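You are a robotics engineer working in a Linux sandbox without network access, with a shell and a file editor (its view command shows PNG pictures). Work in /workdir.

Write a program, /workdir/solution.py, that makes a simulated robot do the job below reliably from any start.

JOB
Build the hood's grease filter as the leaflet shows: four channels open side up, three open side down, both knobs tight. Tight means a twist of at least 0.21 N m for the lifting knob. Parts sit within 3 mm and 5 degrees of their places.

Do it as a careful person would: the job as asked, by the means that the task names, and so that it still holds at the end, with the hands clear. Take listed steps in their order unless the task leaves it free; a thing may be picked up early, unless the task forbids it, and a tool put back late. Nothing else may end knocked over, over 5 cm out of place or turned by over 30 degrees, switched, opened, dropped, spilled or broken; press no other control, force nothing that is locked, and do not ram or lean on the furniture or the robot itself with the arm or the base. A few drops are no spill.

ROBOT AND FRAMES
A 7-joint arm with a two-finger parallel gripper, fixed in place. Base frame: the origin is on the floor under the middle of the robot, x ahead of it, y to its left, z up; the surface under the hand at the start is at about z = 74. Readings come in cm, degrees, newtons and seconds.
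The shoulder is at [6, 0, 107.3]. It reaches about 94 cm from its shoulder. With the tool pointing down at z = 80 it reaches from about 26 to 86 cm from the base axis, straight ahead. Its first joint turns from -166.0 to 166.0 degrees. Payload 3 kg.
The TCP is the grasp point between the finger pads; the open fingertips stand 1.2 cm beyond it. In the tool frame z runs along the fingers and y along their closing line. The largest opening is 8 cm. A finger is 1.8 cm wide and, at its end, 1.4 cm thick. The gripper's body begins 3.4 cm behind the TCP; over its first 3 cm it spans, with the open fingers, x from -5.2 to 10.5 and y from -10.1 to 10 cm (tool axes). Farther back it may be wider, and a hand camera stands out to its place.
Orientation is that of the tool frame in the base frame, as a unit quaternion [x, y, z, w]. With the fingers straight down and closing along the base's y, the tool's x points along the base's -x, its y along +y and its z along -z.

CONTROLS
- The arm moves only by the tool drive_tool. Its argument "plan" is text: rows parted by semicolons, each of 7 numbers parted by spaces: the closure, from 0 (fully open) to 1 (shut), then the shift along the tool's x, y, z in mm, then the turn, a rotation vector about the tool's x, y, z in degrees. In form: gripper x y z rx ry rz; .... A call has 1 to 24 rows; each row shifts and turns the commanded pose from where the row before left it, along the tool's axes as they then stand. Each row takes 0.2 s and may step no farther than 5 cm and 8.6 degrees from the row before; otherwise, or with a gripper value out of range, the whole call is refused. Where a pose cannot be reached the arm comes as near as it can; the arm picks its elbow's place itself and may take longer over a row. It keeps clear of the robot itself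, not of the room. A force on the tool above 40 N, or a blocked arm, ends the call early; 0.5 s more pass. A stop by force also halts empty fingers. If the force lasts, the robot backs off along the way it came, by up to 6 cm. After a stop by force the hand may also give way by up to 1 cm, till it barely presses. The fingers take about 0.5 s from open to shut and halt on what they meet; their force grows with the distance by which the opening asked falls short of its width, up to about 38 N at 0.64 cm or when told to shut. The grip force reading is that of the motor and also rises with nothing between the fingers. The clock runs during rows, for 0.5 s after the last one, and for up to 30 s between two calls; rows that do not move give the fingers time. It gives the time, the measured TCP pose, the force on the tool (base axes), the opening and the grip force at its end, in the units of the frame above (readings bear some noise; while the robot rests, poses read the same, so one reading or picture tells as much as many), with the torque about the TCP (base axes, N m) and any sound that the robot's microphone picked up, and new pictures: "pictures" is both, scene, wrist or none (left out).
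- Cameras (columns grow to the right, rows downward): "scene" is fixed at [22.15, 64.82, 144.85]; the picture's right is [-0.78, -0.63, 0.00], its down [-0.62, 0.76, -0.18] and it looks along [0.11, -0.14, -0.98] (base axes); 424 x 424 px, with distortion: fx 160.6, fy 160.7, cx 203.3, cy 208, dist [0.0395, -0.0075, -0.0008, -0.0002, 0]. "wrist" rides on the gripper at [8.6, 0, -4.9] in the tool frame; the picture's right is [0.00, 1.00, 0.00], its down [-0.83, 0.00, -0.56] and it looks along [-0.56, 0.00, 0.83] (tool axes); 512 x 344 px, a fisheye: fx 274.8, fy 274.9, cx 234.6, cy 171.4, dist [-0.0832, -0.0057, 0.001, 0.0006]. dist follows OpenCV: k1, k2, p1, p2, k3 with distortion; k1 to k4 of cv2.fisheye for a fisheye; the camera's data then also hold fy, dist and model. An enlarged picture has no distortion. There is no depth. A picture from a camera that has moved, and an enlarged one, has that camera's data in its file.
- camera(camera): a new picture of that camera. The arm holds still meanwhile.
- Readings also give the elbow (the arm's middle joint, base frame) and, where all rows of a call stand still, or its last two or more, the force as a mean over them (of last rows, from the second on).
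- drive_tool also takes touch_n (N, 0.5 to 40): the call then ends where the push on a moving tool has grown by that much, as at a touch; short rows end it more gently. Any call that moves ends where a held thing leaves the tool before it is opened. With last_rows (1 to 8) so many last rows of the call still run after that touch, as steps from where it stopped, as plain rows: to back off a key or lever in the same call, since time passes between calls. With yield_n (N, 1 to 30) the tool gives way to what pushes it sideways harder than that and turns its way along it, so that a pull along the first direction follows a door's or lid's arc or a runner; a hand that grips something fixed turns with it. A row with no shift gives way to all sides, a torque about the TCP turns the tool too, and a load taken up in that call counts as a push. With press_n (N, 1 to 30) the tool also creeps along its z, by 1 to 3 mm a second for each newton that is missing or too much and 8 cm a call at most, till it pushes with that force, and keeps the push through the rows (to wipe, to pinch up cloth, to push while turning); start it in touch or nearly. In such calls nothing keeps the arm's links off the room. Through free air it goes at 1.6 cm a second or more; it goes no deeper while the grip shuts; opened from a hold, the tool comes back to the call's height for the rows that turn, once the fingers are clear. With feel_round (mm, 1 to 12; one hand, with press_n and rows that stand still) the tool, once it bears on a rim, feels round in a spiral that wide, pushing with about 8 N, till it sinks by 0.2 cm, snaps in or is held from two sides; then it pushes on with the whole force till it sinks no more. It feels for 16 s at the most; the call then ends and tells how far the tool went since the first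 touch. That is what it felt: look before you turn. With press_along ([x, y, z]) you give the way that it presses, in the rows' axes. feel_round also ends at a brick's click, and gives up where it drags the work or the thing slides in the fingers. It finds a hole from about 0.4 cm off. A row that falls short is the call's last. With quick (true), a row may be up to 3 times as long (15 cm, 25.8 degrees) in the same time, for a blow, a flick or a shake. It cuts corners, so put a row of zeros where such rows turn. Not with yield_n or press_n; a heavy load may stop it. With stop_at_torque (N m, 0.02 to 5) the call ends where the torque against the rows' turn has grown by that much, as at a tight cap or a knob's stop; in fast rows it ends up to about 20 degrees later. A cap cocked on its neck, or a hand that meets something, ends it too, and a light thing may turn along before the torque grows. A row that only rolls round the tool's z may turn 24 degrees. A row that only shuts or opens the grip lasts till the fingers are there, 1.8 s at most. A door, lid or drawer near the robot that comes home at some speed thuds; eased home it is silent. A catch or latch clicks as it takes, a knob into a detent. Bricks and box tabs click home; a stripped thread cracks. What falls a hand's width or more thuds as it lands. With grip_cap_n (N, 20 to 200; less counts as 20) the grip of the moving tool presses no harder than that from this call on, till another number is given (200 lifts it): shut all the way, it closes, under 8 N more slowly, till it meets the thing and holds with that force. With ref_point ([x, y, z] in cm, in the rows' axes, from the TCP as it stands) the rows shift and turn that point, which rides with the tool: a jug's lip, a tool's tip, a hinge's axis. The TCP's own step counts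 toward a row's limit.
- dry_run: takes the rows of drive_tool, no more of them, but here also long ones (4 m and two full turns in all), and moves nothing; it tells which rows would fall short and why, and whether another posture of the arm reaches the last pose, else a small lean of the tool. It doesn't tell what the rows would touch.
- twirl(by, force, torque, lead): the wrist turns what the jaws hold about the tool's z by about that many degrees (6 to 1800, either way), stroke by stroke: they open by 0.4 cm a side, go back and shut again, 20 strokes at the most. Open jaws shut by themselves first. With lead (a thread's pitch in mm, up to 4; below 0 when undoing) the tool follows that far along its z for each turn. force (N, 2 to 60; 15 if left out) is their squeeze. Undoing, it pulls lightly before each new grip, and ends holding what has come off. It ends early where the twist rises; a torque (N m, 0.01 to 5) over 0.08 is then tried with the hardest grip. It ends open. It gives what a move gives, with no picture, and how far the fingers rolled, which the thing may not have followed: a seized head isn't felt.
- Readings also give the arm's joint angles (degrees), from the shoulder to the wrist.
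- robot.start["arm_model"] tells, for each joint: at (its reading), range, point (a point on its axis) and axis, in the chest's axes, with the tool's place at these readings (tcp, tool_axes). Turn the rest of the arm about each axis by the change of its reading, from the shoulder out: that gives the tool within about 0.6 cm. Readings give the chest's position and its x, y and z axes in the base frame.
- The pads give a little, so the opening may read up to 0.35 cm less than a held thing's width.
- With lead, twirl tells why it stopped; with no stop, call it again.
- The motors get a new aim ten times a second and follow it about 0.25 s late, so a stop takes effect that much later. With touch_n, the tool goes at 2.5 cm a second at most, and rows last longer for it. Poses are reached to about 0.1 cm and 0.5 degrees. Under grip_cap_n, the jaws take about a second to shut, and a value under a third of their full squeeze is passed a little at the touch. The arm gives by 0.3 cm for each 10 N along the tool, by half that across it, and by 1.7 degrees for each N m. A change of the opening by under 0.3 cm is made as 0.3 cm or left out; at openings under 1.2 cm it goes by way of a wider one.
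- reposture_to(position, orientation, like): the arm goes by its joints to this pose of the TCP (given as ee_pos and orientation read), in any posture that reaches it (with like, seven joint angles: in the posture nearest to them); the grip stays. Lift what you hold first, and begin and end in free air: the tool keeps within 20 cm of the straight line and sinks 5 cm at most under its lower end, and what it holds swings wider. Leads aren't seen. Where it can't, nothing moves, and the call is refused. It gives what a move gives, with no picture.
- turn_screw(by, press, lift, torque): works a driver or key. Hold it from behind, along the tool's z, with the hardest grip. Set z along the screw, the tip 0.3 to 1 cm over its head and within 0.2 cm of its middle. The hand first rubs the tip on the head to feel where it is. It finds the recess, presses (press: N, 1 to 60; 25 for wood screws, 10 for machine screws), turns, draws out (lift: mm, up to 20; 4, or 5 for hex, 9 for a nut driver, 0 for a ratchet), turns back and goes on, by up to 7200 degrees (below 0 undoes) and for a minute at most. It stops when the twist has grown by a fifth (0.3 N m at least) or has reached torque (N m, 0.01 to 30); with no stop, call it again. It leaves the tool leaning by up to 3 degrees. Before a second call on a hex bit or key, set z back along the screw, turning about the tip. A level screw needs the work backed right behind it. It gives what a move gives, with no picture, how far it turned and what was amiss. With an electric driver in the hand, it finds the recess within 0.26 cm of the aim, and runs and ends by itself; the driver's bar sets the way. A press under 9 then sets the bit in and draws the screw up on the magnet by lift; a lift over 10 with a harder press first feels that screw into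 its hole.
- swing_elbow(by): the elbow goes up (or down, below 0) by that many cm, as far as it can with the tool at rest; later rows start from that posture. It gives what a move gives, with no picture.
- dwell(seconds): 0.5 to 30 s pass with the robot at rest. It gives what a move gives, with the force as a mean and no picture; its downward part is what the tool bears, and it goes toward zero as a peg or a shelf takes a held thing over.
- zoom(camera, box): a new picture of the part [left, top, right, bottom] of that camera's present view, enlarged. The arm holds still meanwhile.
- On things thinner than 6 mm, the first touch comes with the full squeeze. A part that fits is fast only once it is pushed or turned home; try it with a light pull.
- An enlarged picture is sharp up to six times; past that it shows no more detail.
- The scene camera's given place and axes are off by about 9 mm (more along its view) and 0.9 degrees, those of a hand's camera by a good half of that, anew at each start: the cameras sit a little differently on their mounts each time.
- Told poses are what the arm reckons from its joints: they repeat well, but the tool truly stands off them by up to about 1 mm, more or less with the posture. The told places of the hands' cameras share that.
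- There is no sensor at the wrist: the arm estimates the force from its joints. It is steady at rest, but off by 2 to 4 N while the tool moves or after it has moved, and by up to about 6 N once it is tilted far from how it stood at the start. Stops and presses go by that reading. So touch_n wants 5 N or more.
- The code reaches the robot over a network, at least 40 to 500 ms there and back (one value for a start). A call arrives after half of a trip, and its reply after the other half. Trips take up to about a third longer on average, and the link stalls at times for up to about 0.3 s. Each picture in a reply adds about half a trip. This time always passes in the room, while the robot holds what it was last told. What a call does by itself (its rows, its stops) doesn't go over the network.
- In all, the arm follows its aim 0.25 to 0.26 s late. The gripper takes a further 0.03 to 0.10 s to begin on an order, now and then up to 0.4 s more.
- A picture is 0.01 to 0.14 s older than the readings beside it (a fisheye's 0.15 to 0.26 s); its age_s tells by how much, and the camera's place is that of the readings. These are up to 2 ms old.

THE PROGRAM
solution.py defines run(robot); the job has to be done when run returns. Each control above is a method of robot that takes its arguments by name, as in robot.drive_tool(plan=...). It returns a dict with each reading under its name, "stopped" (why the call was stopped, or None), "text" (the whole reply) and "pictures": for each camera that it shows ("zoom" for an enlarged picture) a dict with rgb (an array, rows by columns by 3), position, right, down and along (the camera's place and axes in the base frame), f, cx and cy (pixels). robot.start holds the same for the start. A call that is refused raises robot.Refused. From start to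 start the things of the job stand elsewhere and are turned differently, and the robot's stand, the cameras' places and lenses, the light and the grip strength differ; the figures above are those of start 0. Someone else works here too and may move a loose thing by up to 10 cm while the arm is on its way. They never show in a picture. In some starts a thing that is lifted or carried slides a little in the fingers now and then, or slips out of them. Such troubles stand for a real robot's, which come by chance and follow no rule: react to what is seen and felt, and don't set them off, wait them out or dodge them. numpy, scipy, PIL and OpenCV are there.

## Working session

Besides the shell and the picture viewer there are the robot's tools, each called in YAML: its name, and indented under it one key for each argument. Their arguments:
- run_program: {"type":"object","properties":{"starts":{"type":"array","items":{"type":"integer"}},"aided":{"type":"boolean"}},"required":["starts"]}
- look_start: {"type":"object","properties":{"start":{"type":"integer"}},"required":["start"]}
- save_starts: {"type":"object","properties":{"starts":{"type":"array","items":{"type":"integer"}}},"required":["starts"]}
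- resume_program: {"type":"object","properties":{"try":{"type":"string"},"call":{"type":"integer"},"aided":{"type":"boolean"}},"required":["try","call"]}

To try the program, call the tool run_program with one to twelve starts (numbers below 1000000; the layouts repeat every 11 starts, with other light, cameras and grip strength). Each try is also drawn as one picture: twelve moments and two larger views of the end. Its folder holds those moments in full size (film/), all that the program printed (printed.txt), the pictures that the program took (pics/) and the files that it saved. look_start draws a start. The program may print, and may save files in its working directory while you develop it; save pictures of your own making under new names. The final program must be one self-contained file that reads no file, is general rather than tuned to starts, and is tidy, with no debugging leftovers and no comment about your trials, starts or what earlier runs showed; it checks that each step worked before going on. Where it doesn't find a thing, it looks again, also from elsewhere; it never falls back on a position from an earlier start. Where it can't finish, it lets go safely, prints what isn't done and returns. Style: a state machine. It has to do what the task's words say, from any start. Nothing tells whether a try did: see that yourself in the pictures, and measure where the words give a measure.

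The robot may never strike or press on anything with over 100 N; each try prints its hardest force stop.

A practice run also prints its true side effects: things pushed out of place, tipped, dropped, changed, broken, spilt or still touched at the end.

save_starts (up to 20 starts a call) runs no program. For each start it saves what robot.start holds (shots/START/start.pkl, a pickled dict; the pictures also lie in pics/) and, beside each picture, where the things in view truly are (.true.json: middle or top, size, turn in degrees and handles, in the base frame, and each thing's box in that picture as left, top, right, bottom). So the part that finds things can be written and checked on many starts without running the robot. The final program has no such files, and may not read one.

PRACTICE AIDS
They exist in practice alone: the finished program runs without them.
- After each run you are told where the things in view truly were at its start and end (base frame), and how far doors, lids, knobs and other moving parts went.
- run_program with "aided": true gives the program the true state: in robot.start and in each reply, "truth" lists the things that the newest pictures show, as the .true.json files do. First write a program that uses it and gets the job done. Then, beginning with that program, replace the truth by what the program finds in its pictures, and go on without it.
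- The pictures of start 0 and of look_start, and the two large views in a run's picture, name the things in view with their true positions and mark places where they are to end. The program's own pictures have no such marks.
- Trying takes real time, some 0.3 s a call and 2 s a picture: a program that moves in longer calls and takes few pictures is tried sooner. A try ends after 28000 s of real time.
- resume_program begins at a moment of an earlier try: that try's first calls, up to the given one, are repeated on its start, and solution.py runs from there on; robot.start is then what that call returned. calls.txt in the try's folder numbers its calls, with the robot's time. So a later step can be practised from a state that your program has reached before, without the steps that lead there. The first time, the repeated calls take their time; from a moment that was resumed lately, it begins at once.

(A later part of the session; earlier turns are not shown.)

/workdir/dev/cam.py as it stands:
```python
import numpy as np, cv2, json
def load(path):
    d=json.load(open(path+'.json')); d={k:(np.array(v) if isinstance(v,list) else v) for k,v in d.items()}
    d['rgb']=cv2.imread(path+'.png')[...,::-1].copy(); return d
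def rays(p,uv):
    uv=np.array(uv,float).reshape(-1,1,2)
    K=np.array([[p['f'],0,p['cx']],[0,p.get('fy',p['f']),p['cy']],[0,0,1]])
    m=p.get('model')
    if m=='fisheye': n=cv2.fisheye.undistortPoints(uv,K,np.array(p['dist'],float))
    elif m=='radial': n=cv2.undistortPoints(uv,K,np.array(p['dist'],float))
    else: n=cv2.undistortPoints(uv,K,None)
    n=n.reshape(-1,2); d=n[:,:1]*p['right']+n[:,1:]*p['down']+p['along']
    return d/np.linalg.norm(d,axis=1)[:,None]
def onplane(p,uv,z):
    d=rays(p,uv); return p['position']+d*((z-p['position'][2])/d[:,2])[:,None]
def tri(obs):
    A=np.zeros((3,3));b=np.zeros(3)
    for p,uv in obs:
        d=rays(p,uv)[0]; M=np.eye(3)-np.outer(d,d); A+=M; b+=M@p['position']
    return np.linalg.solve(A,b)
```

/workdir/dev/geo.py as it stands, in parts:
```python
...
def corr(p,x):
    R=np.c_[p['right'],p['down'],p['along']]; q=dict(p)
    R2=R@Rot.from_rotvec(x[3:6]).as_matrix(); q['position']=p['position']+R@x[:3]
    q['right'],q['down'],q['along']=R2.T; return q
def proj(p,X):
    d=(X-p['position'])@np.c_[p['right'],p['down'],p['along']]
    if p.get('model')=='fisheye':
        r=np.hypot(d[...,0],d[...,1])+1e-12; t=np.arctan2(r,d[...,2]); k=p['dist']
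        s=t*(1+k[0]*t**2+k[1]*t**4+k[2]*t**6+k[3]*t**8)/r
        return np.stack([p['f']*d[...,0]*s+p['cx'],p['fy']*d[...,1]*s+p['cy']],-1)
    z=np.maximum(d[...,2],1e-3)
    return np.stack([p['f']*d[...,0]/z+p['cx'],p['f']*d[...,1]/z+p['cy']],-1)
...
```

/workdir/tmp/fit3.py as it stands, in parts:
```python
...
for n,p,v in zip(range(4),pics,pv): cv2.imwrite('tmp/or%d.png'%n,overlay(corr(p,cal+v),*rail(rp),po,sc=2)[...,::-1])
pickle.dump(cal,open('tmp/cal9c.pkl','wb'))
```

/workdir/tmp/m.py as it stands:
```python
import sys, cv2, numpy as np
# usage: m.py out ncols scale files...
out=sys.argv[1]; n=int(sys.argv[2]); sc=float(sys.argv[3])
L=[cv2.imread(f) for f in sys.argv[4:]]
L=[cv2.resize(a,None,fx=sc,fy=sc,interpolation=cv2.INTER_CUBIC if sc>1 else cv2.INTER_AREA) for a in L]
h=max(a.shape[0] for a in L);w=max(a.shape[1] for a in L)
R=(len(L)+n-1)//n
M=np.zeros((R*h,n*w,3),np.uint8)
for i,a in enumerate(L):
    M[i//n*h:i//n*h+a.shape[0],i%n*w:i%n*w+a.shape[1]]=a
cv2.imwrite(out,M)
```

```bash
cd /workdir/runs/005_start9/pics; python3 ../../../tmp/m.py ../../../tmp/a.png 3 1.2 046_wrist.png 068_wrist.png 070_wrist.png 072_wrist.png 074_wrist.png 078_wrist.png 081_wrist.png 084_wrist.png 090_wrist.png;  python3 ../../../tmp/m.py ../../../tmp/b.png 3 1.2 075_zoom.png 082_zoom.png 085_zoom.png 042_zoom.png 043_zoom.png 084_scene.png
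```

```text
(no output)
```

View /workdir/tmp/a.png

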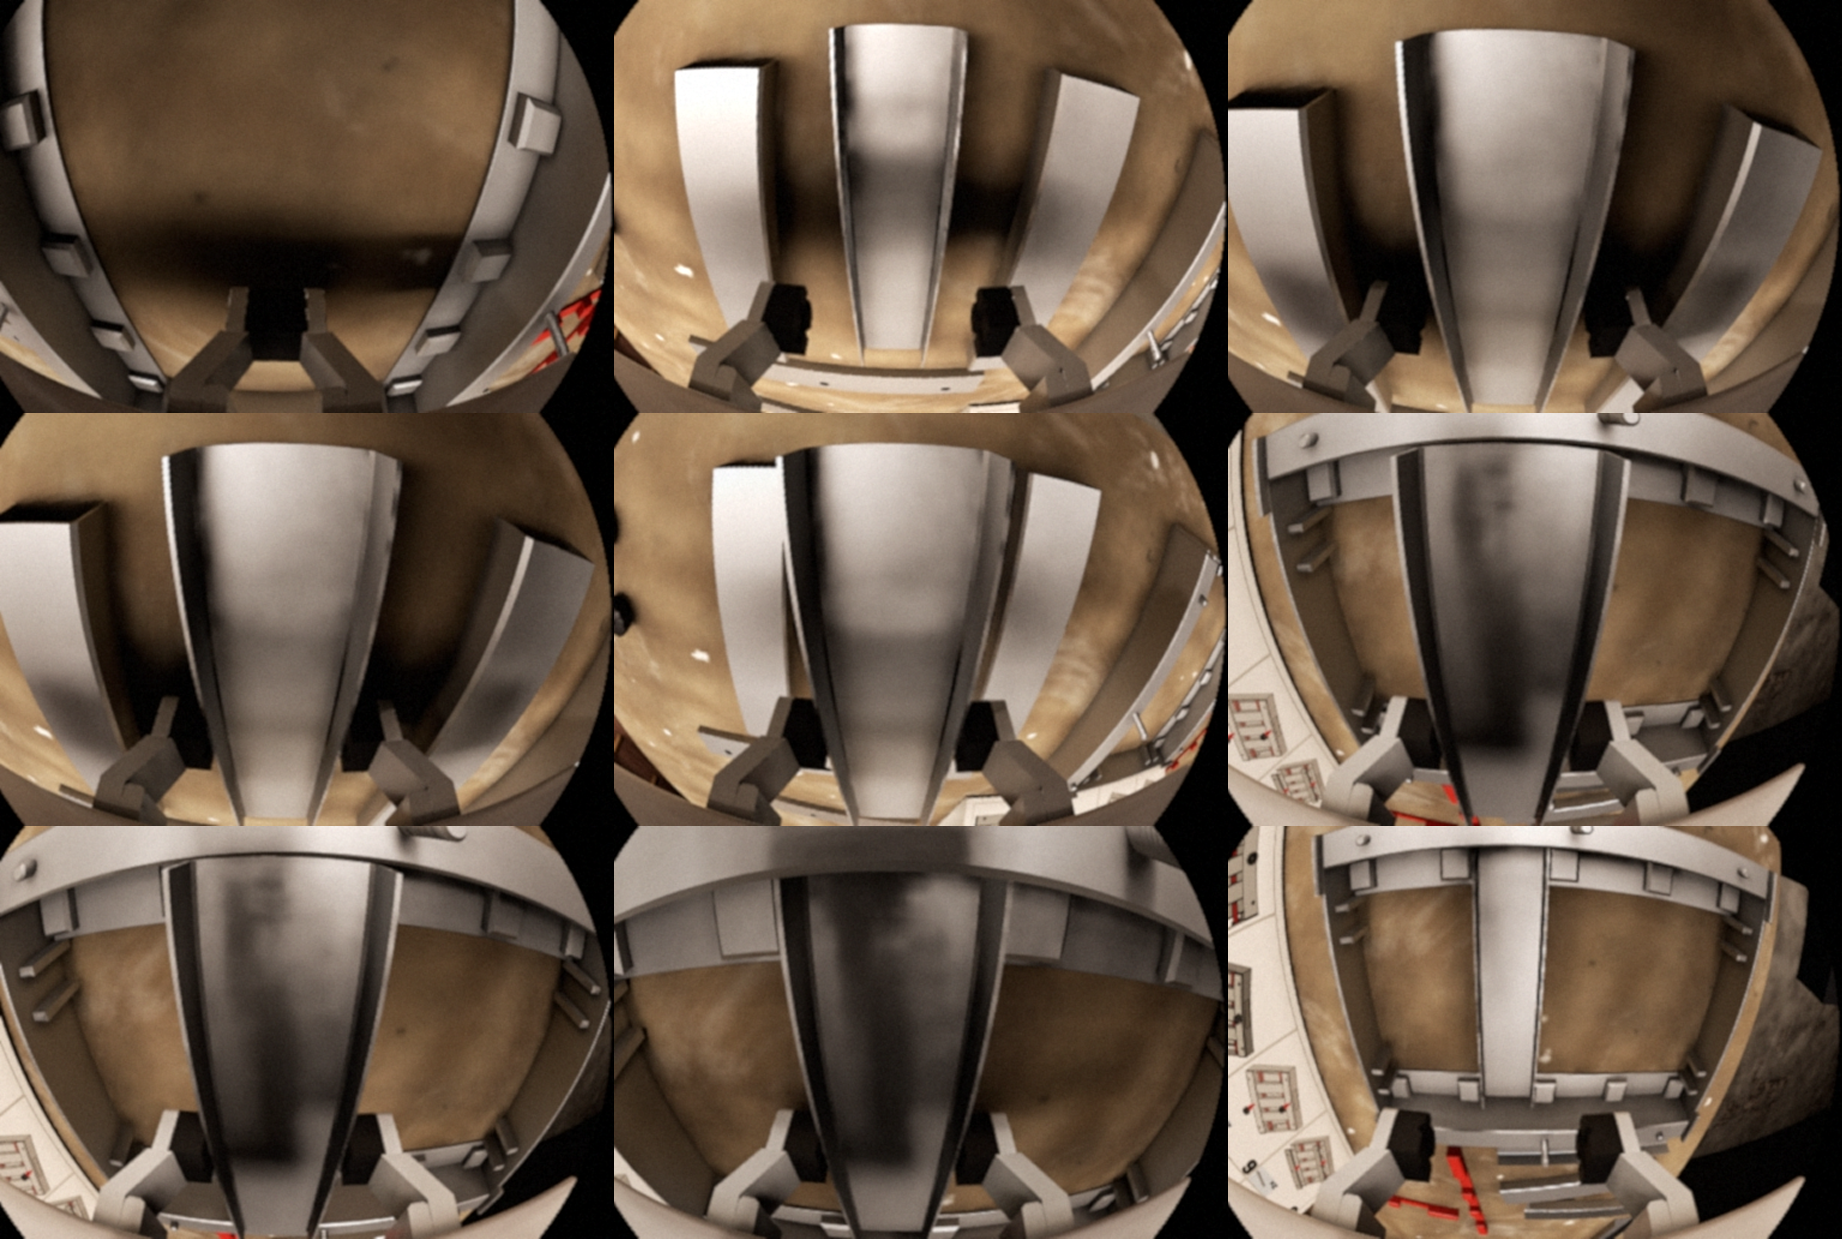

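View /workdir/tmp/b.png

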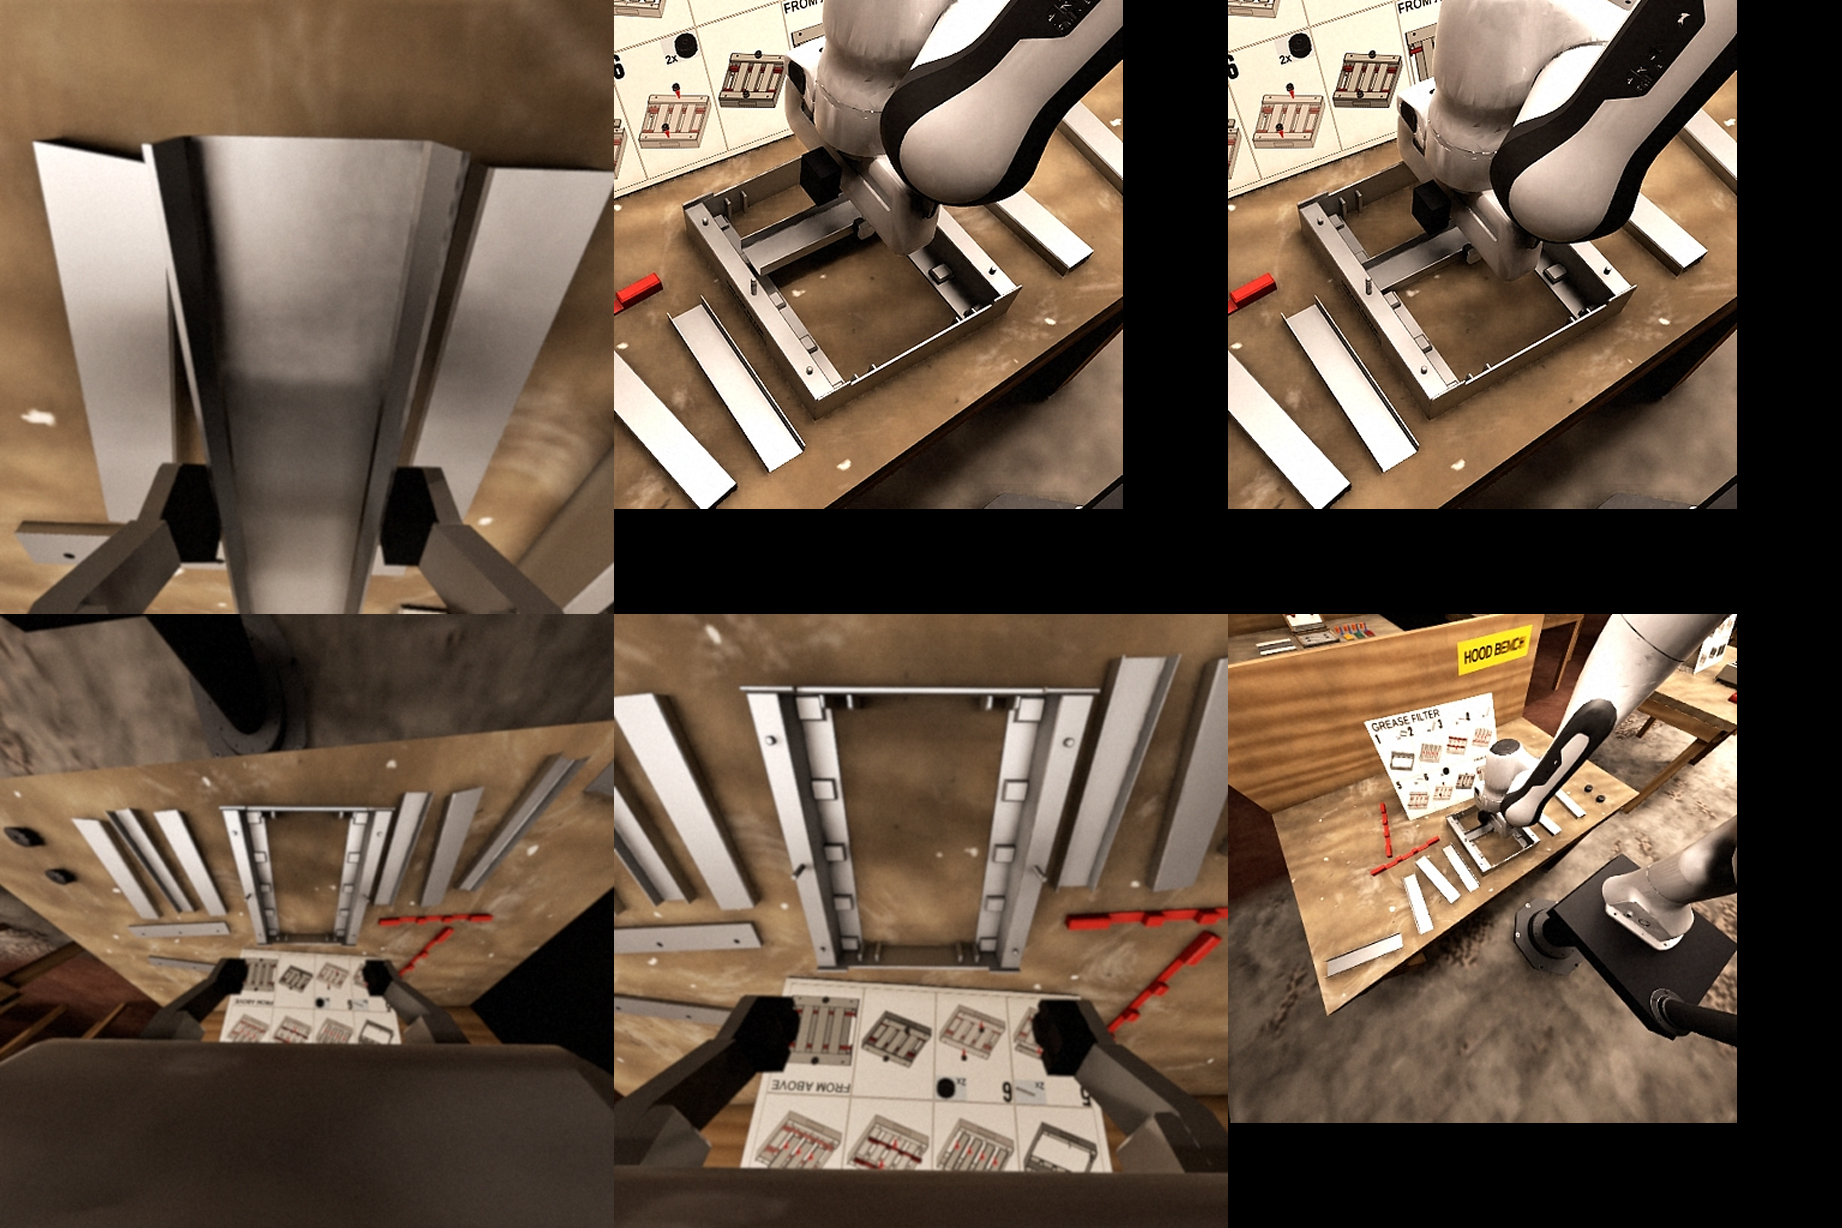

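```bash
cd /workdir; cat > tmp/finger.py <<'E'
import sys; sys.path.insert(0,'dev')
from geo import *
import pickle
cal=pickle.load(open('tmp/cal9c.pkl','rb'))
out=[]
for name,tcp,q in(('043_zoom',[45.97,21.06,98.07],[0.036,0.999,0,-0.001]),('081_wrist',[52.13,18.42,79.99],[-0.68,0.733,0.002,0.001])):
    p=corr(load('runs/005_start9/pics/'+name),cal); R=Rot.from_quat(q).as_matrix()
    print(R.T@(p['position']-tcp))
    y,z=np.meshgrid(np.arange(-8,8,.0125),np.arange(-4.5,2,.0125))
    X=np.stack([np.full_like(y,.95),y,z],-1)@R.T+tcp
    uv=proj(p,X).astype(np.float32)
    im=cv2.remap(p['rgb'],uv[...,0],uv[...,1],cv2.INTER_CUBIC); im=(255*(im/255.)**.6).astype(np.uint8)
    for k in range(-8,8): cv2.line(im,(int((k+8)*80),0),(int((k+8)*80),520),(0,255,0),1); cv2.putText(im,str(k),(int((k+8)*80)+2,12),0,.45,(255,255,0))
    for k in range(-4,2): cv2.line(im,(0,int((k+4.5)*80)),(1280,int((k+4.5)*80)),(0,255,0),1); cv2.putText(im,str(k),(2,int((k+4.5)*80)-2),0,.45,(255,255,0))
    out.append(im)
cv2.imwrite('tmp/a.png',np.vstack(out)[...,::-1])
# zoom against fisheye
w=load('runs/005_start9/pics/038_wrist')
for n in(39,40,41,43):
    z=load('runs/005_start9/pics/%03d_zoom'%n)
    u,v=np.meshgrid(np.arange(512),np.arange(512)); d=rays(z,np.c_[u.ravel(),v.ravel()])
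    uv=proj(w,w['position']+d).reshape(512,512,2).astype(np.float32)
    im=cv2.remap(w['rgb'],uv[...,0],uv[...,1],cv2.INTER_CUBIC); m=((uv[...,1]>3)&(uv[...,1]<340)&(uv[...,0]>3)&(uv[...,0]<470)).astype(np.uint8)
    g=lambda a:cv2.GaussianBlur(a[...,2].astype(np.float32),(0,0),2)
    W=np.eye(2,3,dtype=np.float32); cc,W=cv2.findTransformECC(g(z['rgb']),g(im),W,cv2.MOTION_AFFINE,(3,100,1e-7),m,1)
    print(n,z['f'],z['cx'],z['cy'],cc,W.round(4).tolist(),W@[256,256,1]-256)
E
python3 tmp/finger.py
```

```text
[ 8.13286007 -0.04760062 -5.42036587]
[ 8.20196647  0.05861728 -5.46385313]
39 315.0 254.8 337.0 0.9931022992927245 [[1.000499963760376, 0.00039999998989515007, -0.7491999864578247], [9.999999747378752e-05, 0.9993000030517578, -0.3095000088214874]] [-0.51589814 -0.47338455]
40 590.4 254.6 343.5 0.9810344873358382 [[0.9998000264167786, 0.000699999975040555, -1.3725999593734741], [0.00019999999494757503, 0.9987999796867371, -1.0693000555038452]] [-1.25373392 -1.33243805]
41 915.9 576.4 721.6 0.9787770145948833 [[1.0056999921798706, -0.00019999999494757503, -3.4072000980377197], [-0.0024999999441206455, 0.9973000288009644, -0.7631999850273132]] [-2.00821045 -2.07919568]
43 244.8 254.8 255.6 0.9937065169709248 [[1.0003000497817993, 0.0003000000142492354, -0.44839999079704285], [-0.0, 0.9997000098228455, -0.08980000019073486]] [-0.3067691 -0.1690673]
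```

View /workdir/tmp/a.png

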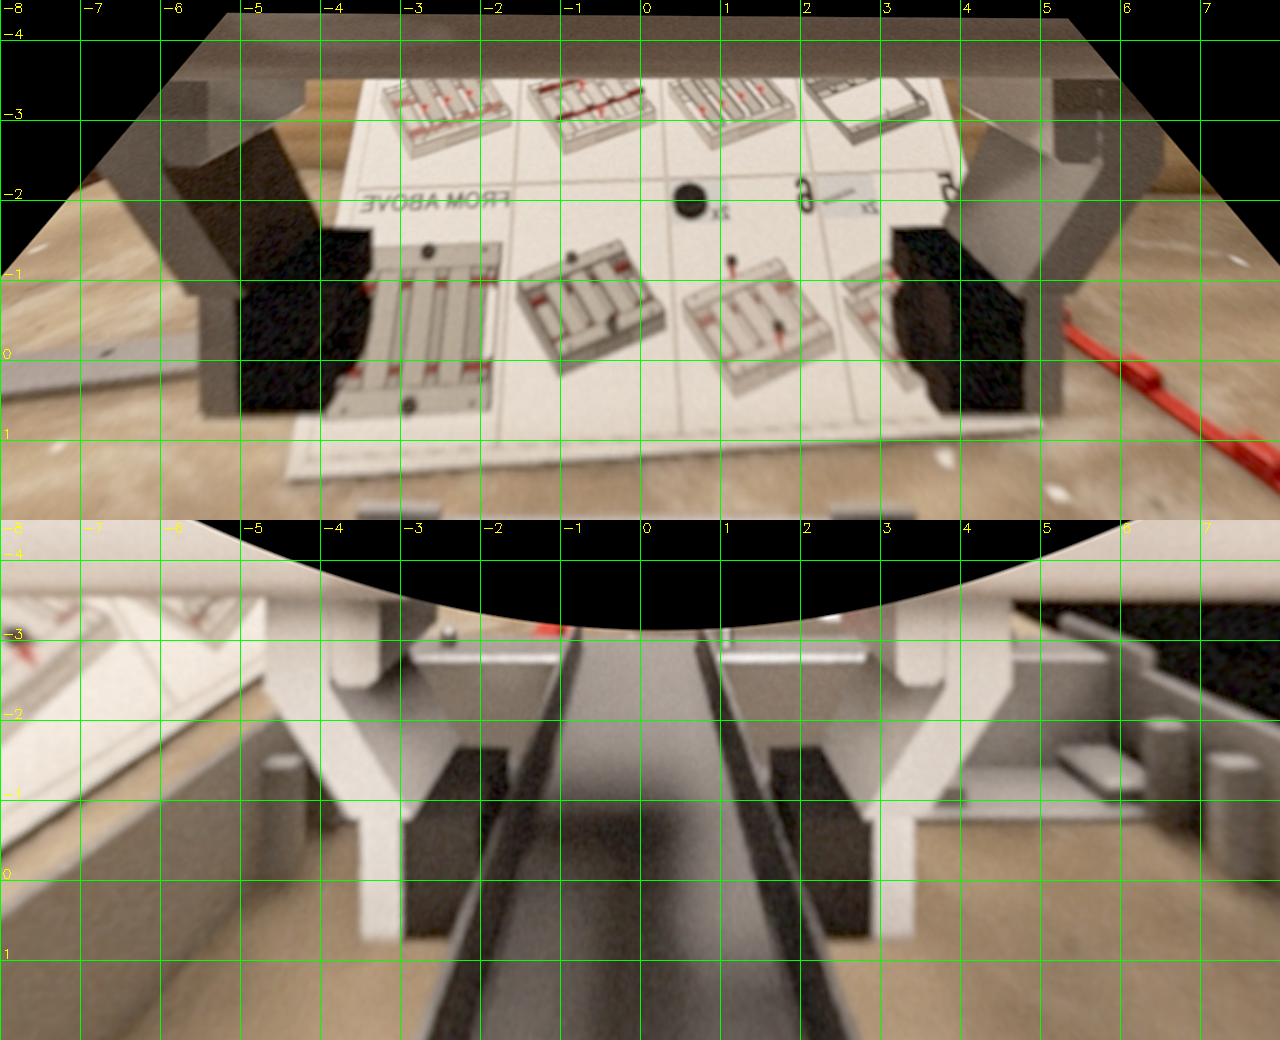

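```bash
cd /workdir; cat > dev/base.py <<'E'
import numpy as np, cv2, pickle, time
from scipy.spatial.transform import Rotation as Rot
np.set_printoptions(suppress=True, linewidth=200, precision=3)

def down(yaw):
    c, s = np.cos(np.radians(yaw)), np.sin(np.radians(yaw))
    return np.array([[c, s, 0], [s, -c, 0], [0, 0, -1.0]])
def rv(R): return Rot.from_matrix(R).as_rotvec()
def mat(v): return Rot.from_rotvec(v).as_matrix()

class Arm:
    def __init__(s, robot):
        s.r = robot; s.take(robot.start); s.grip = 0.0; s.ap, s.aR = s.p.copy(), s.R.copy(); s.n = 0
    def take(s, rep):
        s.rep = rep
        s.p = np.array(rep['ee_pos'], float); s.R = Rot.from_quat(rep['orientation']).as_matrix()
        s.q = np.array(rep['joint angles'])
    def go(s, p, R, grip=None, step=4.5, ang=8.0, still=3, learn=0.3, quiet=False, **kw):
        if grip is not None: s.grip = grip
        p = np.array(p, float); v = rv(s.aR.T @ R)
        n = int(max(1, np.ceil(np.linalg.norm(p - s.ap) / step), np.ceil(np.degrees(np.linalg.norm(v)) / ang)))
        rows = []; Rc = s.aR.copy(); d = (p - s.ap) / n
        for i in range(n):
            rows.append([s.grip, *(Rc.T @ d * 10), *np.degrees(v / n)]); Rc = Rc @ mat(v / n)
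        rows += [[s.grip, 0, 0, 0, 0, 0, 0]] * still
        pic = kw.pop('pictures', None)
        for i in range(0, len(rows), 24):
            if pic and i + 24 >= len(rows): kw['pictures'] = pic
            rep = s.r.drive_tool(plan='; '.join(' '.join('%.3f' % v for v in r) for r in rows[i:i + 24]), **kw); s.n += 1
            s.take(rep)
            if rep['stopped']: break
        e = s.p - p; ea = rv(s.R @ R.T)
        if rep['stopped']:
            u = d / (np.linalg.norm(d) + 1e-9); s.ap, s.aR = p + u * (e @ u), R
            if np.linalg.norm(s.p - s.ap) > .3: s.ap, s.aR = s.p.copy(), s.R.copy()
        elif np.linalg.norm(e) > .3 or np.linalg.norm(ea) > .025: s.ap, s.aR = s.p.copy(), s.R.copy()
        else: s.ap, s.aR = p + learn * e, mat(learn * ea) @ R
        if not quiet: print(s.n, 'go', p.round(2), 'err', e.round(2), np.degrees(ea).round(2), s.q, rep['wrist_force'], rep['moment'], rep['finger_gap'], rep['grasp_force'], (rep['stopped'] or '')[:90], rep.get('sound', ''))
        return rep
    def fine(s, p, R, L=10, tol=0.04):
        for i in range(10):
            e = s.p - p; ea = rv(s.R @ R.T)
            worst = max(np.linalg.norm((e + np.cross(ea, R[:, 0] * l))[:2]) for l in (-L, L))
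            if worst < tol: break
            s.go(s.ap - .6 * e, mat(-.6 * ea) @ s.aR, learn=0, quiet=True, still=2)
        print('fine', i, round(worst, 3))
        s.ap, s.aR = np.array(p, float), R
    def travel(s, p, yaw, **kw):
        az = lambda p: np.degrees(np.arctan2(p[1], p[0] - 6))
        al = lambda y, p: (y - az(p) - 45) % 360 + 45
        y0 = np.degrees(np.arctan2(s.aR[1, 0], s.aR[0, 0])); p0 = s.ap.copy(); p = np.array(p, float)
        y0 = al(y0, p0) + az(p0); y1 = al(yaw, p) + az(p)
        if abs(y1 - y0) > 170: s.go((p0 + p) / 2, down((y0 + y1) / 2), still=0)
        return s.go(p, down(yaw), **kw)
E
cat > dev/ex3.py <<'E'
def run(robot):
    a = Arm(robot)
    F = np.array([49.34, 20.64]); FY = -3.85
    u = lambda d: np.array([np.cos(np.radians(d)), np.sin(np.radians(d))])
    off = np.array([-.12, -.12])
    def truth(names):
        print('   TRUTH', [(t['name'][:8], t['centre'], t['yaw'], t['tilt'], t['foot_top_z']) for t in a.rep['truth'] if t['name'].split()[-1] in names and np.linalg.norm(np.array(t['centre'][:2]) - a.p[:2]) < 14])
    def pick(c, yaw, dx, dy, z, gap, name):
        R = down(yaw); p = np.array(c) + R[:2, 0] * dx + R[:2, 1] * dy
        a.travel([*p, 85], yaw, grip=1 - gap / 8, pictures='wrist')
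        a.go([*p, 79], R, pictures='wrist')
        a.go([*p, z], R, touch_n=7); a.fine(np.array([*p, z]), R, 0, .05)
        a.go(a.ap, a.aR, grip=1.0, pictures='wrist'); ex = (a.p[:2] - p) @ R[:2, 0]
        a.go([*p, 84], R, pictures='wrist'); truth(name)
        return dx + ex, a.rep['finger_gap']
    def place(x, y, yaw, dx, dy, zs, gap, name):
        R = down(FY + yaw); p = F + x * u(FY) + y * u(FY + 90) + R[:2, 0] * dx + R[:2, 1] * dy
        a.travel([*p, 84], FY + yaw, pictures='wrist'); truth(name)
        a.go([*p, zs[0]], R, pictures='wrist'); a.fine(np.array([*p, zs[0]]), R)
        a.go([*p, zs[1]], R, touch_n=7, step=.3, pictures='wrist'); truth(name)
        if gap is None: return p, R
        a.go(a.ap, a.aR, grip=1 - gap / 8)
        a.go([*p, 88], R, pictures='wrist'); truth(name)
    ch = ['channel', 'frame']
    dx, _ = pick(np.array([44.2, -7.5]) + off, 182, 2, 1.94, 75.6, 1.0, ch); place(3, 0, 270, dx, -1.94 * -1 if False else 1.94, (79.8, 75.4), 1.25, ch) if False else None
    place(-3, 0, 270, dx, 1.94, (79.8, 75.4), 1.25, ch)
    dx, _ = pick(np.array([45.0, 37.7]) + off, 178, 2, 1.94, 75.6, 1.0, ch); place(3, 0, 90, dx, 1.94, (79.8, 75.4), 1.25, ch)
    dx, _ = pick(np.array([42.4, 55.2]) + off * 1.5, 170, 2, 1.94, 75.6, 1.0, ch); place(9, 0, 270, dx, 1.94, (79.8, 75.4), 1.25, ch)
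    dx, _ = pick(np.array([37.4, 73.1]) + off * 1.5, 256, 2, 1.94, 75.6, 1.0, ch); place(-9, 0, 90, dx, 1.94, (79.8, 75.4), 1.25, ch)
    dx, _ = pick([58.794, 50.226], 270.1, 3, 0, 75.6, 2.6, ['comb']); place(0, 6, 180, dx, 0, (79.6, 77.0), 2.2, ['comb', 'frame'])
    # far comb: end grip with a lean
    c = np.array([73.9, 52.0]) + off * 2; R = down(163); p = c + R[:2, 0] * 11
    az = np.arctan2(p[1], p[0] - 6); Rt = mat(np.radians(-10) * np.array([-np.sin(az), np.cos(az), 0])) @ R
    a.travel([*(p - 4 * u(np.degrees(az))), 84], 163, grip=1 - 3 / 8); a.go([*p, 80], Rt, pictures='wrist'); a.go([*p, 75.7], Rt, touch_n=7, pictures='wrist')
    a.go(a.ap, a.aR, grip=1.0); a.go([*p, 79], Rt, pictures='both'); truth(['comb'])
    q = p + [-9, -4]; a.go([*q, 79], R, pictures='wrist'); truth(['comb']); a.go([*q, 75.4], R, touch_n=6, step=.3); a.go(a.ap, a.aR, grip=.6); a.go([*q, 85], R, pictures='both')
    t = [t for t in a.rep['truth'] if 'comb' in t['name'] and t['centre'][2] < 75.5][0]; print(t)
    dx, _ = pick(np.array(t['centre'][:2]) + off * 1.7, t['yaw'] % 180, 3, 0, 75.6, 2.6, ['comb']); place(0, -6, 180, dx, 0, (79.6, 77.0), 2.2, ['comb', 'frame'])
    for c, yaw, x in (([45.0, -0.2], 181, 0), ([45.2, 46.3], 188, 6), ([45.1, -15.3], 172, -6)):
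        dx, _ = pick(np.array(c) + off, yaw, 2, 0, 75.6, 5.0, ch); place(x, 0, 270, dx, 0, (79.8, 77.5), 4.6, ch)
    dx, _ = pick([58.774, -12.718], 89.7, 2.2, 0, 75.3, 5.0, ['rail']); place(0, 10.1, 180, dx, 0, (82.1, 78.9), 4.6, ['rail', 'frame'])
    dx, _ = pick(np.array([73.2, -16.3]) + [-.15, 0], 75, 2.2, 0, 75.3, 5.0, ['rail']); place(0, -10.1, 0, dx, 0, (82.1, 78.9), 4.6, ['rail', 'frame'])
    dx, _ = pick(np.array([44.1, -28.4]) + [-.1, 0], 180, 0, 0, 75.7, 4.2, ['knob']); p, R = place(0, 10.8, 180, dx, 0, (82.6, 80.3), None, ['knob', 'frame'])
    r = robot.twirl(by=720, lead=1.0, force=15, torque=0.28); print(r['text']); print(r.keys())
    r = robot.camera(camera='wrist'); print(r['truth'])
E
cat dev/base.py dev/ex3.py > solution.py
```

```text
(no output)
```

run_program:
  starts: [9]
  aided: true

```text
start 9: the program ran to its end; ended at 393 s after 193 calls; force stops 2, the hardest at 40 N; side effects: gf knob0 is still touched; picture: runs/006_start9/film.png
truly, at the start (base frame, cm): filter frame middle [49.5, 20.8, 77.2], turned 176.0 degrees; baffle channel middle [45.0, 37.7, 74.8], turned -92.0 degrees; baffle channel middle [44.2, -7.5, 74.8], turned -88.0 degrees; baffle channel middle [42.4, 55.2, 74.8], turned -100.0 degrees; baffle channel middle [37.4, 73.1, 74.8], turned 166.0 degrees; baffle channel middle [45.0, -0.2, 74.8], turned 91.0 degrees; baffle channel middle [45.2, 46.3, 74.8], turned 98.0 degrees; baffle channel middle [45.1, -15.3, 74.8], turned 82.0 degrees; spacer comb middle [59.0, 50.5, 74.8], turned -90.0 degrees; end rail middle [58.9, -12.7, 74.4], turned -90.0 degrees; spacer comb middle [73.9, 52.0, 74.8], turned 163.0 degrees; end rail middle [73.2, -16.3, 74.4], turned -105.0 degrees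; lifting knob middle [44.1, -28.4, 74.9], turned 179.0 degrees; lifting knob middle [37.2, -27.5, 74.9], turned 101.0 degrees
truly, at the end (base frame, cm): filter frame middle [49.4, 20.8, 77.2], turned 176.0 degrees; baffle channel middle [52.3, 20.4, 75.1], turned 176.0 degrees; baffle channel middle [46.4, 21.0, 75.1], turned -4.0 degrees; baffle channel middle [58.3, 20.3, 75.1], turned -4.0 degrees; baffle channel middle [40.5, 21.3, 75.1], turned -4.0 degrees; baffle channel middle [49.3, 20.7, 77.2], turned 176.0 degrees; baffle channel middle [55.4, 20.5, 77.2], turned 176.0 degrees; baffle channel middle [43.4, 21.2, 77.2], turned 177.0 degrees; spacer comb middle [49.8, 26.7, 76.7], turned 176.0 degrees; end rail middle [50.0, 30.8, 78.6], turned -4.0 degrees; spacer comb middle [49.0, 14.8, 76.7], turned 176.0 degrees; end rail middle [48.7, 10.7, 78.6], turned 176.0 degrees; lifting knob middle [50.1, 31.7, 80.9], turned -72.0 degrees; lifting knob middle [37.2, -27.5, 74.9], turned 101.0 degrees; leaflet middle [71.9, 44.8, 78.8], turned -114.0 degrees
: [50.57, 31.3, 82.97]
orientation: [-0.611, 0.791, -0.003, 0.001]
wrist_force: [-1.8, 0.4, 0.6]
mean force: [-1.79, 0.2, 0.8]
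moment: [0.02, -0.1, 0.0]
finger_gap: 0.03
grasp_force: 0.3
joint angles: [34.0, 22.7, 1.1, 128.4, -1.7, 28.7, -38.9]
elbow: [22.28, 11.2, 133.3]
chest position: [0.0, 0.01, 107.31]
chest axes: [[1.0, 0.0, 0.0], [0.0, 1.0, 0.0], [0.0, 0.0, 1.0]]
stops so far: 2, the hardest at 40 N
fingers rolled: 280.0
strokes: 3
stopped: the grip shut on nothing
dict_keys(['stopped', 'text', 'time_s', 'ee_pos', 'orientation', 'wrist_force', 'mean force', 'moment', 'finger_gap', 'grasp_force', 'joint angles', 'elbow', 'chest position', 'chest axes', 'stops so far', 'fingers rolled', 'strokes', 'truth', 'pictures'])
[{'name': 'filter frame', 'centre': [49.4, 20.8, 77.2], 'size': [26.2, 23.8, 6.5], 'yaw': 176.0, 'tilt': 0, 'foot_top_z': [74.0, 80.5]}, {'name': 'baffle channel', 'centre': [52.3, 20.4, 75.1], 'size': [4.0, 19.1, 1.6], 'yaw': 176.0, 'tilt': 0, 'foot_top_z': [74.3, 75.9]}, {'name': 'baffle channel', 'centre': [46.4, 21.0, 75.1], 'size': [4.0, 19.1, 1.6], 'yaw': -4.0, 'tilt': 0, 'foot_top_z': [74.3, 75.9]}, {'name': 'baffle channel', 'centre': [58.3, 20.3, 75.1], 'size': [4.0, 19.1, 1.6], 'yaw': -4.0, 'tilt': 0, 'foot_top_z': [74.3, 75.9]}, {'name': 'baffle channel', 'centre': [40.5, 21.3, 75.1], 'size': [4.0, 19.1, 1.6], 'yaw': -4.0, 'tilt': 0, 'foot_top_z': [74.3, 75.9]}, {'name': 'baffle channel', 'centre': [49.3, 20.7, 77.2], 'size': [4.0, 19.1, 1.6], 'yaw': 176.0, 'tilt': 180, 'foot_top_z': [76.4, 78.0]}, {'name': 'baffle channel', 'centre': [55.4, 20.5, 77.2], 'size': [4.0, 19.1, 1.6], 'yaw': 176.0, 'tilt': 180, 'foot_top_z': [76.4, 78.0]}, {'name': 'baffle channel', 'centre': [43.4, 21.2, 77.2], 'size': [4.0, 19.1, 1.6], 'yaw': 177.0, 'tilt': 180, 'foot_top_z': [76.4, 78.0]}, {'name': 'spacer comb', 'centre': [49.8, 26.7, 76.7], 'size': [25.4, 1.4, 1.7], 'yaw': 176.0, 'tilt':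 0, 'foot_top_z': [75.9, 77.6]}, {'name': 'end rail', 'centre': [50.0, 30.8, 78.6], 'size': [25.4, 3.6, 0.9], 'yaw': -4.0, 'tilt': 0, 'foot_top_z': [78.1, 79.0]}, {'name': 'spacer comb', 'centre': [49.0, 14.8, 76.7], 'size': [25.4, 1.4, 1.7], 'yaw': 176.0, 'tilt': 0, 'foot_top_z': [75.9, 77.6]}, {'name': 'lifting knob', 'centre': [50.1, 31.7, 80.9], 'size': [3.0, 3.0, 1.8], 'yaw': -72.0, 'tilt': 6, 'foot_top_z': [79.8, 82.0]}, {'name': 'leaflet', 'centre': [71.9, 44.8, 78.8], 'size': [42.0, 19.3, 26.5], 'yaw': -114.0, 'tilt': 120, 'foot_top_z': [61.1, 96.5]}]
```

```bash
cd /workdir; cut -c1-260 runs/006_start9/printed.txt | head -24; echo ...; grep -n 'TRUTH.*\(spacer\|end rail\|lifting\)\|stopped\|fine' runs/006_start9/printed.txt | cut -c1-330 | tail -n +8 | head -90
```

```text
1 go [42.01 -5.75 85.  ] err [-0.05  0.    0.01] [-0.23 -0.12  0.06] [  7.   -2.2 -16.6 162.8  -2.5  19.2  -9.3] [-1.3, 1.5, 1.3] [-0.19, -0.13, 0.21] 1.02 0.1  
2 go [42.01 -5.75 79.  ] err [-0.05 -0.03  0.03] [-0.12  0.11  0.06] [  4.5  11.7 -10.2 160.6  13.6   8.2 -20.9] [-0.6, 1.9, 1.1] [-0.3, -0.05, 0.05] 1.02 0.0  
3 go [42.01 -5.75 75.6 ] err [-0.   -0.03  0.01] [-0.12  0.11  0.06] [ -2.   19.4  -2.6 158.3  18.1   2.5 -24.6] [-1.1, 0.7, 1.1] [-0.11, -0.19, 0.03] 1.02 0.0  
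fine 0 0.029
4 go [42.01 -5.75 75.6 ] err [-0.   -0.03  0.01] [-0.12  0.11  0.06] [ -2.1  19.4  -2.6 158.3  18.1   2.5 -24.7] [-0.1, 0.5, 0.7] [-0.07, -0.19, 0.04] 0.18 39.8  
5 go [42.01 -5.75 84.  ] err [ 0.02 -0.02 -0.01] [-0.12  0.11  0.06] [ 10.8   0.2 -19.8 162.4  -0.1  17.6 -11. ] [-0.3, 0.7, -0.5] [-0.25, 0.11, -0.02] 0.18 39.8  
   TRUTH [('baffle c', [44.2, -7.5, 83.2], -88.0, 0, [82.3, 84.0]), ('baffle c', [45.0, -0.2, 74.8], 91.0, 180, [74.0, 75.6]), ('baffle c', [45.1, -15.3, 74.8], 82.0, 180, [74.0, 75.6])]
6 go [44.28 18.97 84.  ] err [ 0.06 -0.02  0.05] [ 0.08  0.08 -0.28] [ 25.4   7.6   0.9 151.2   0.1  21.3 -59.7] [-0.6, -0.4, -0.4] [-0.14, -0.07, -0.03] 0.18 40.2  
   TRUTH [('filter f', [49.5, 20.8, 77.2], 176.0, 0, [74.0, 80.5]), ('baffle c', [46.4, 20.9, 83.3], -4.0, 0, [82.5, 84.1])]
7 go [44.28 18.97 79.8 ] err [ 0.04 -0.    0.02] [ 0.08  0.08 -0.28] [ 25.3  15.3   0.9 150.1  -0.4  14.6 -59.3] [-0.6, 0.4, 0.4] [-0.14, -0.1, 0.08] 0.18 39.1  
fine 6 0.024
14 go [44.28 18.97 75.4 ] err [0.03 0.05 0.49] [-0.08 -0.08 -0.04] [ 25.7  22.8   0.4 148.3  -1.7   8.8 -58.3] [-1.5, 1.5, 2.5] [0.16, -0.09, 0.22] 0.18 40.0 stopped in row 16: the force on the tool changed by as much as was asked; the commanded po 
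   TRUTH [('filter f', [49.4, 20.8, 77.2], 176.0, 0, [74.0, 80.5]), ('baffle c', [46.4, 21.0, 75.1], -4.0, 0, [74.3, 75.9])]
15 go [44.28 18.97 75.89] err [0.02 0.05 0.  ] [-0.08 -0.08  0.04] [ 25.7  22.8   0.4 148.3  -1.7   8.8 -58.4] [-1.0, 1.4, 1.4] [-0.15, -0.09, 0.18] 1.29 0.0  
16 go [44.28 18.97 88.  ] err [-0.02  0.03 -0.01] [-0.01 -0.16  0.04] [ 24.    0.8   2.4 151.4  -0.1  27.8 -59.6] [0.0, 0.7, -0.2] [-0.15, 0.05, 0.0] 1.29 0.0  
   TRUTH [('filter f', [49.4, 20.8, 77.2], 176.0, 0, [74.0, 80.5]), ('baffle c', [46.4, 21.0, 75.1], -4.0, 0, [74.3, 75.9])]
17 go [42.95 39.59 85.  ] err [-0.03  0.04 -0.03] [-0.46 -0.22  0.05] [ 45.7  19.8   1.3 129.   -1.6  31.4  50.3] [-0.7, 0.3, 0.5] [-0.11, -0.13, 0.05] 0.99 0.1  
18 go [42.95 39.59 79.  ] err [-0.03  0.05 -0.01] [0.   0.11 0.05] [ 47.   28.    0.  127.8   0.2  24.3  48.8] [0.0, 0.3, 1.1] [-0.11, -0.08, 0.07] 0.99 0.0  
19 go [42.95 39.59 75.6 ] err [0.01 0.02 0.01] [0.   0.11 0.05] [ 46.9  32.9   0.  126.4   0.2  20.7  48.8] [-1.2, 0.1, 2.9] [-0.23, -0.07, 0.17] 0.99 0.2  
fine 0 0.024
20 go [42.95 39.59 75.6 ] err [0.01 0.02 0.02] [0.   0.23 0.05] [ 46.9  32.9   0.1 126.4   0.2  20.8  48.8] [-1.2, 0.2, 3.3] [-0.21, -0.26, 0.06] 0.18 40.0  
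21 go [42.95 39.59 84.  ] err [-0.01  0.01 -0.03] [0.12 0.23 0.05] [ 46.8  21.1   0.2 129.    0.2  30.   48.8] [-0.4, 0.3, -1.2] [-0.13, -0.11, -0.09] 0.18 39.9  
   TRUTH [('baffle c', [45.0, 37.8, 83.1], -92.0, 0, [82.3, 84.0]), ('baffle c', [45.2, 46.3, 74.8], 98.0, 180, [74.0, 75.6])]
22 go [54.4  22.29 84.  ] err [-0.07 -0.05 -0.03] [-0.09 -0.4  -0.04] [ 45.5  21.1 -19.6 130.9  13.9  29.5 108.9] [-0.9, 1.0, -0.4] [-0.26, -0.08, 0.13] 0.18 40.0  
...
43:fine 0 0.037
44:39 go [56.25 18.16 75.4 ] err [-0.02  0.01  0.56] [ 0.01  0.16 -0.04] [  9.1  32.2   9.1 127.8 -13.4  21.  -56.7] [-0.2, 0.3, 1.2] [-0.16, -0.13, -0.03] 0.18 39.9 stopped in row 15: the force on the tool changed by as much as was asked; the commanded po 
52:fine 0 0.044
59:fine 2 0.023
60:52 go [42.43 23.07 75.4 ] err [0.09 0.04 0.68] [-0.41 -0.07 -0.04] [ 53.9  24.2 -15.5 146.1  29.3  12.2 104.9] [-1.7, 0.2, 1.6] [0.02, -0.05, 0.22] 0.18 40.1 stopped in row 15: the force on the tool changed by as much as was asked; the commanded po 
69:fine 0 0.006
72:   TRUTH [('spacer c', [58.9, 50.5, 83.3], -90.0, 0, [82.4, 84.2])]
74:   TRUTH [('filter f', [49.4, 20.8, 77.2], 176.0, 0, [74.0, 80.5]), ('spacer c', [49.8, 26.7, 83.1], 176.0, 0, [82.2, 84.0])]
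76:fine 9 0.048
77:73 go [46.74 26.83 77.  ] err [ 0.07 -0.04  0.53] [ 0.34 -0.13  0.18] [ 63.8  28.4 -25.4 136.2  35.2  21.1  11.6] [-0.4, 0.1, 1.9] [-0.15, -0.03, 0.17] 1.29 39.6 stopped in row 9: the force on the tool changed by as much as was asked; the commanded pos 
78:   TRUTH [('filter f', [49.5, 20.8, 77.2], 176.0, 0, [74.0, 80.5]), ('spacer c', [49.9, 26.7, 76.8], 176.0, 0, [75.9, 77.6])]
81:   TRUTH [('filter f', [49.5, 20.8, 77.2], 176.0, 0, [74.0, 80.5]), ('spacer c', [50.0, 26.7, 76.7], 176.0, 0, [75.9, 77.6])]
87:   TRUTH [('spacer c', [73.9, 52.0, 78.1], 163.0, 6, [77.2, 79.1])]
89:   TRUTH [('spacer c', [64.7, 47.8, 77.2], 163.0, 5, [75.2, 79.1])]
90:82 go [54.14 50.98 75.4 ] err [ 0.11 -0.01  1.29] [-0.31 -0.53  0.32] [ 68.9  55.7 -27.1  86.3  31.   45.5  46.8] [1.3, -0.2, 3.2] [-0.16, 0.0, 0.1] 1.32 40.2 stopped in row 10: the force on the tool changed by as much as was asked; the commanded po 
97:fine 0 0.007
100:   TRUTH [('spacer c', [64.8, 47.8, 83.2], 164.0, 0, [82.4, 84.1])]
102:   TRUTH [('filter f', [49.5, 20.8, 77.2], 176.0, 0, [74.0, 80.5]), ('spacer c', [50.0, 26.7, 76.7], 176.0, 0, [75.9, 77.6]), ('spacer c', [49.1, 14.8, 83.0], 177.0, 0, [82.1, 83.9])]
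104:fine 1 0.039
105:93 go [45.94 14.85 77.  ] err [-0.    0.02  0.59] [ 0.23 -0.12 -0.28] [ 52.8  22.6 -24.8 147.1  38.8  15.2  -4.1] [-0.1, 2.4, 1.7] [-0.33, -0.12, 0.24] 1.32 39.8 stopped in row 9: the force on the tool changed by as much as was asked; the commanded pos 
106:   TRUTH [('filter f', [49.5, 20.8, 77.2], 176.0, 0, [74.0, 80.5]), ('spacer c', [50.0, 26.7, 76.7], 176.0, 0, [75.9, 77.6]), ('spacer c', [49.1, 14.8, 76.8], 176.0, 0, [75.9, 77.6])]
109:   TRUTH [('filter f', [49.5, 20.8, 77.2], 176.0, 0, [74.0, 80.5]), ('spacer c', [50.0, 26.7, 76.7], 176.0, 0, [75.9, 77.6]), ('spacer c', [49.1, 14.8, 76.7], 176.0, 0, [75.9, 77.6])]
113:fine 0 0.02
120:fine 0 0.036
121:103 go [49.21 18.64 77.5 ] err [0.04 0.01 0.45] [0.25 0.07 0.04] [ 49.1  24.9 -21.1 140.   28.9  18.8 -84. ] [-0.1, 1.0, 1.6] [-0.22, -0.09, 0.04] 3.96 40.0 stopped in row 8: the force on the tool changed by as much as was asked; the commanded pos 
129:fine 3 0.031
136:fine 0 0.034
137:116 go [55.19 18.23 77.5 ] err [0.07 0.01 0.51] [ 0.23 -0.41  0.12] [ 42.1  29.6 -18.9 130.1  24.3  23.  -83.3] [0.2, 1.7, 0.1] [-0.16, -0.12, -0.01] 3.96 40.0 stopped in row 9: the force on the tool changed by as much as was asked; the commanded pos 
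145:fine 0 0.021
152:fine 5 0.026
153:131 go [43.22 19.08 77.5 ] err [ 0.06 -0.    0.39] [-0.08 -0.08 -0.04] [ 50.4  19.7 -17.6 149.8  26.7  12.7 -78.5] [0.0, 1.1, 2.7] [-0.3, -0.02, 0.2] 3.96 39.4 stopped in row 8: the force on the tool changed by as much as was asked; the commanded pos 
162:fine 2 0.005
165:   TRUTH [('end rail', [58.8, -12.7, 83.1], -90.0, 0, [82.6, 83.5])]
167:   TRUTH [('filter f', [49.5, 20.8, 77.2], 176.0, 0, [74.0, 80.5]), ('end rail', [50.1, 30.8, 83.1], -4.0, 0, [82.6, 83.6])]
169:fine 9 0.079
170:154 go [47.83 30.86 78.9 ] err [0.   0.03 0.5 ] [-0.23  0.01 -0.39] [ 64.9  28.3 -25.3 131.2  27.5  25.6  21.5] [-0.9, -0.1, 2.6] [-0.1, 0.11, 0.25] 3.57 40.4 stopped in row 12: the force on the tool changed by as much as was asked; the commanded po 
171:   TRUTH [('filter f', [49.5, 20.8, 77.2], 176.0, 0, [74.0, 80.5]), ('end rail', [50.0, 30.8, 78.6], -4.0, 0, [78.1, 79.0])]
174:   TRUTH [('filter f', [49.5, 20.8, 77.2], 176.0, 0, [74.0, 80.5]), ('end rail', [50.0, 30.8, 78.6], -4.0, 0, [78.1, 79.0])]
175:157 go [ 73.62 -14.17  85.  ] err [-6.01 10.37  0.77] [-0.23  0.11 23.19] [ 38.5  39.  -44.9 110.4  37.4  46.4  54.7] [-1.8, -0.5, -0.2] [0.0, -0.04, 0.21] 4.95 0.2 stopped in row 12: the force on the tool passed its limit at 40 N (the readings are from a 
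178:fine 0 0.046
181:   TRUTH [('end rail', [73.2, -16.3, 83.1], -105.0, 1, [82.6, 83.6])]
184:   TRUTH [('filter f', [49.4, 20.8, 77.2], 176.0, 0, [74.0, 80.5]), ('end rail', [48.7, 10.7, 83.3], 176.0, 3, [82.2, 84.3])]
186:fine 9 0.08
187:175 go [50.91 10.41 78.9 ] err [-0.01 -0.    0.48] [-0.12 -0.23  0.18] [  11.8   19.2    1.1  143.9   -1.8   16.8 -161.8] [0.0, 0.9, 0.4] [-0.1, -0.04, 0.1] 3.57 40.2 stopped in row 11: the force on the tool changed by as much as was asked; the commanded po 
188:   TRUTH [('filter f', [49.4, 20.8, 77.2], 176.0, 0, [74.0, 80.5]), ('end rail', [48.7, 10.7, 78.6], 176.0, 0, [78.1, 79.0])]
191:   TRUTH [('filter f', [49.4, 20.8, 77.2], 176.0, 0, [74.0, 80.5]), ('end rail', [48.7, 10.7, 78.6], 176.0, 0, [78.1, 79.0])]
196:fine 0 0.022
199:   TRUTH [('lifting ', [44.0, -28.4, 83.2], 179.0, 0, [82.3, 84.1]), ('lifting ', [37.2, -27.5, 74.9], 101.0, 0, [74.0, 75.8])]
201:   TRUTH [('filter f', [49.4, 20.8, 77.2], 176.0, 0, [74.0, 80.5]), ('lifting ', [50.0, 31.6, 83.3], 175.0, 0, [82.4, 84.2])]
203:fine 5 0.034
204:191 go [50.08 31.41 80.3 ] err [-0.1  -0.06  1.86] [-0.35 -0.1  -0.05] [ 42.1  23.5  -6.2 128.9   4.5  27.9  36.4] [0.0, 1.0, 1.0] [-0.05, -0.16, 0.09] 2.91 40.0 stopped in row 3: the force on the tool passed its limit at 40 N (the readings are from af 
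205:   TRUTH [('filter f', [49.4, 20.8, 77.2], 176.0, 0, [74.0, 80.5]), ('lifting ', [49.9, 31.5, 81.4], 175.0, 0, [80.5, 82.3])]
221:stopped: the grip shut on nothing
222:dict_keys(['stopped', 'text', 'time_s', 'ee_pos', 'orientation', 'wrist_force', 'mean force', 'moment', 'finger_gap', 'grasp_force', 'joint angles', 'elbow', 'chest position', 'chest axes', 'stops so far', 'fingers rolled', 'strokes', 'truth', 'pictures'])
```

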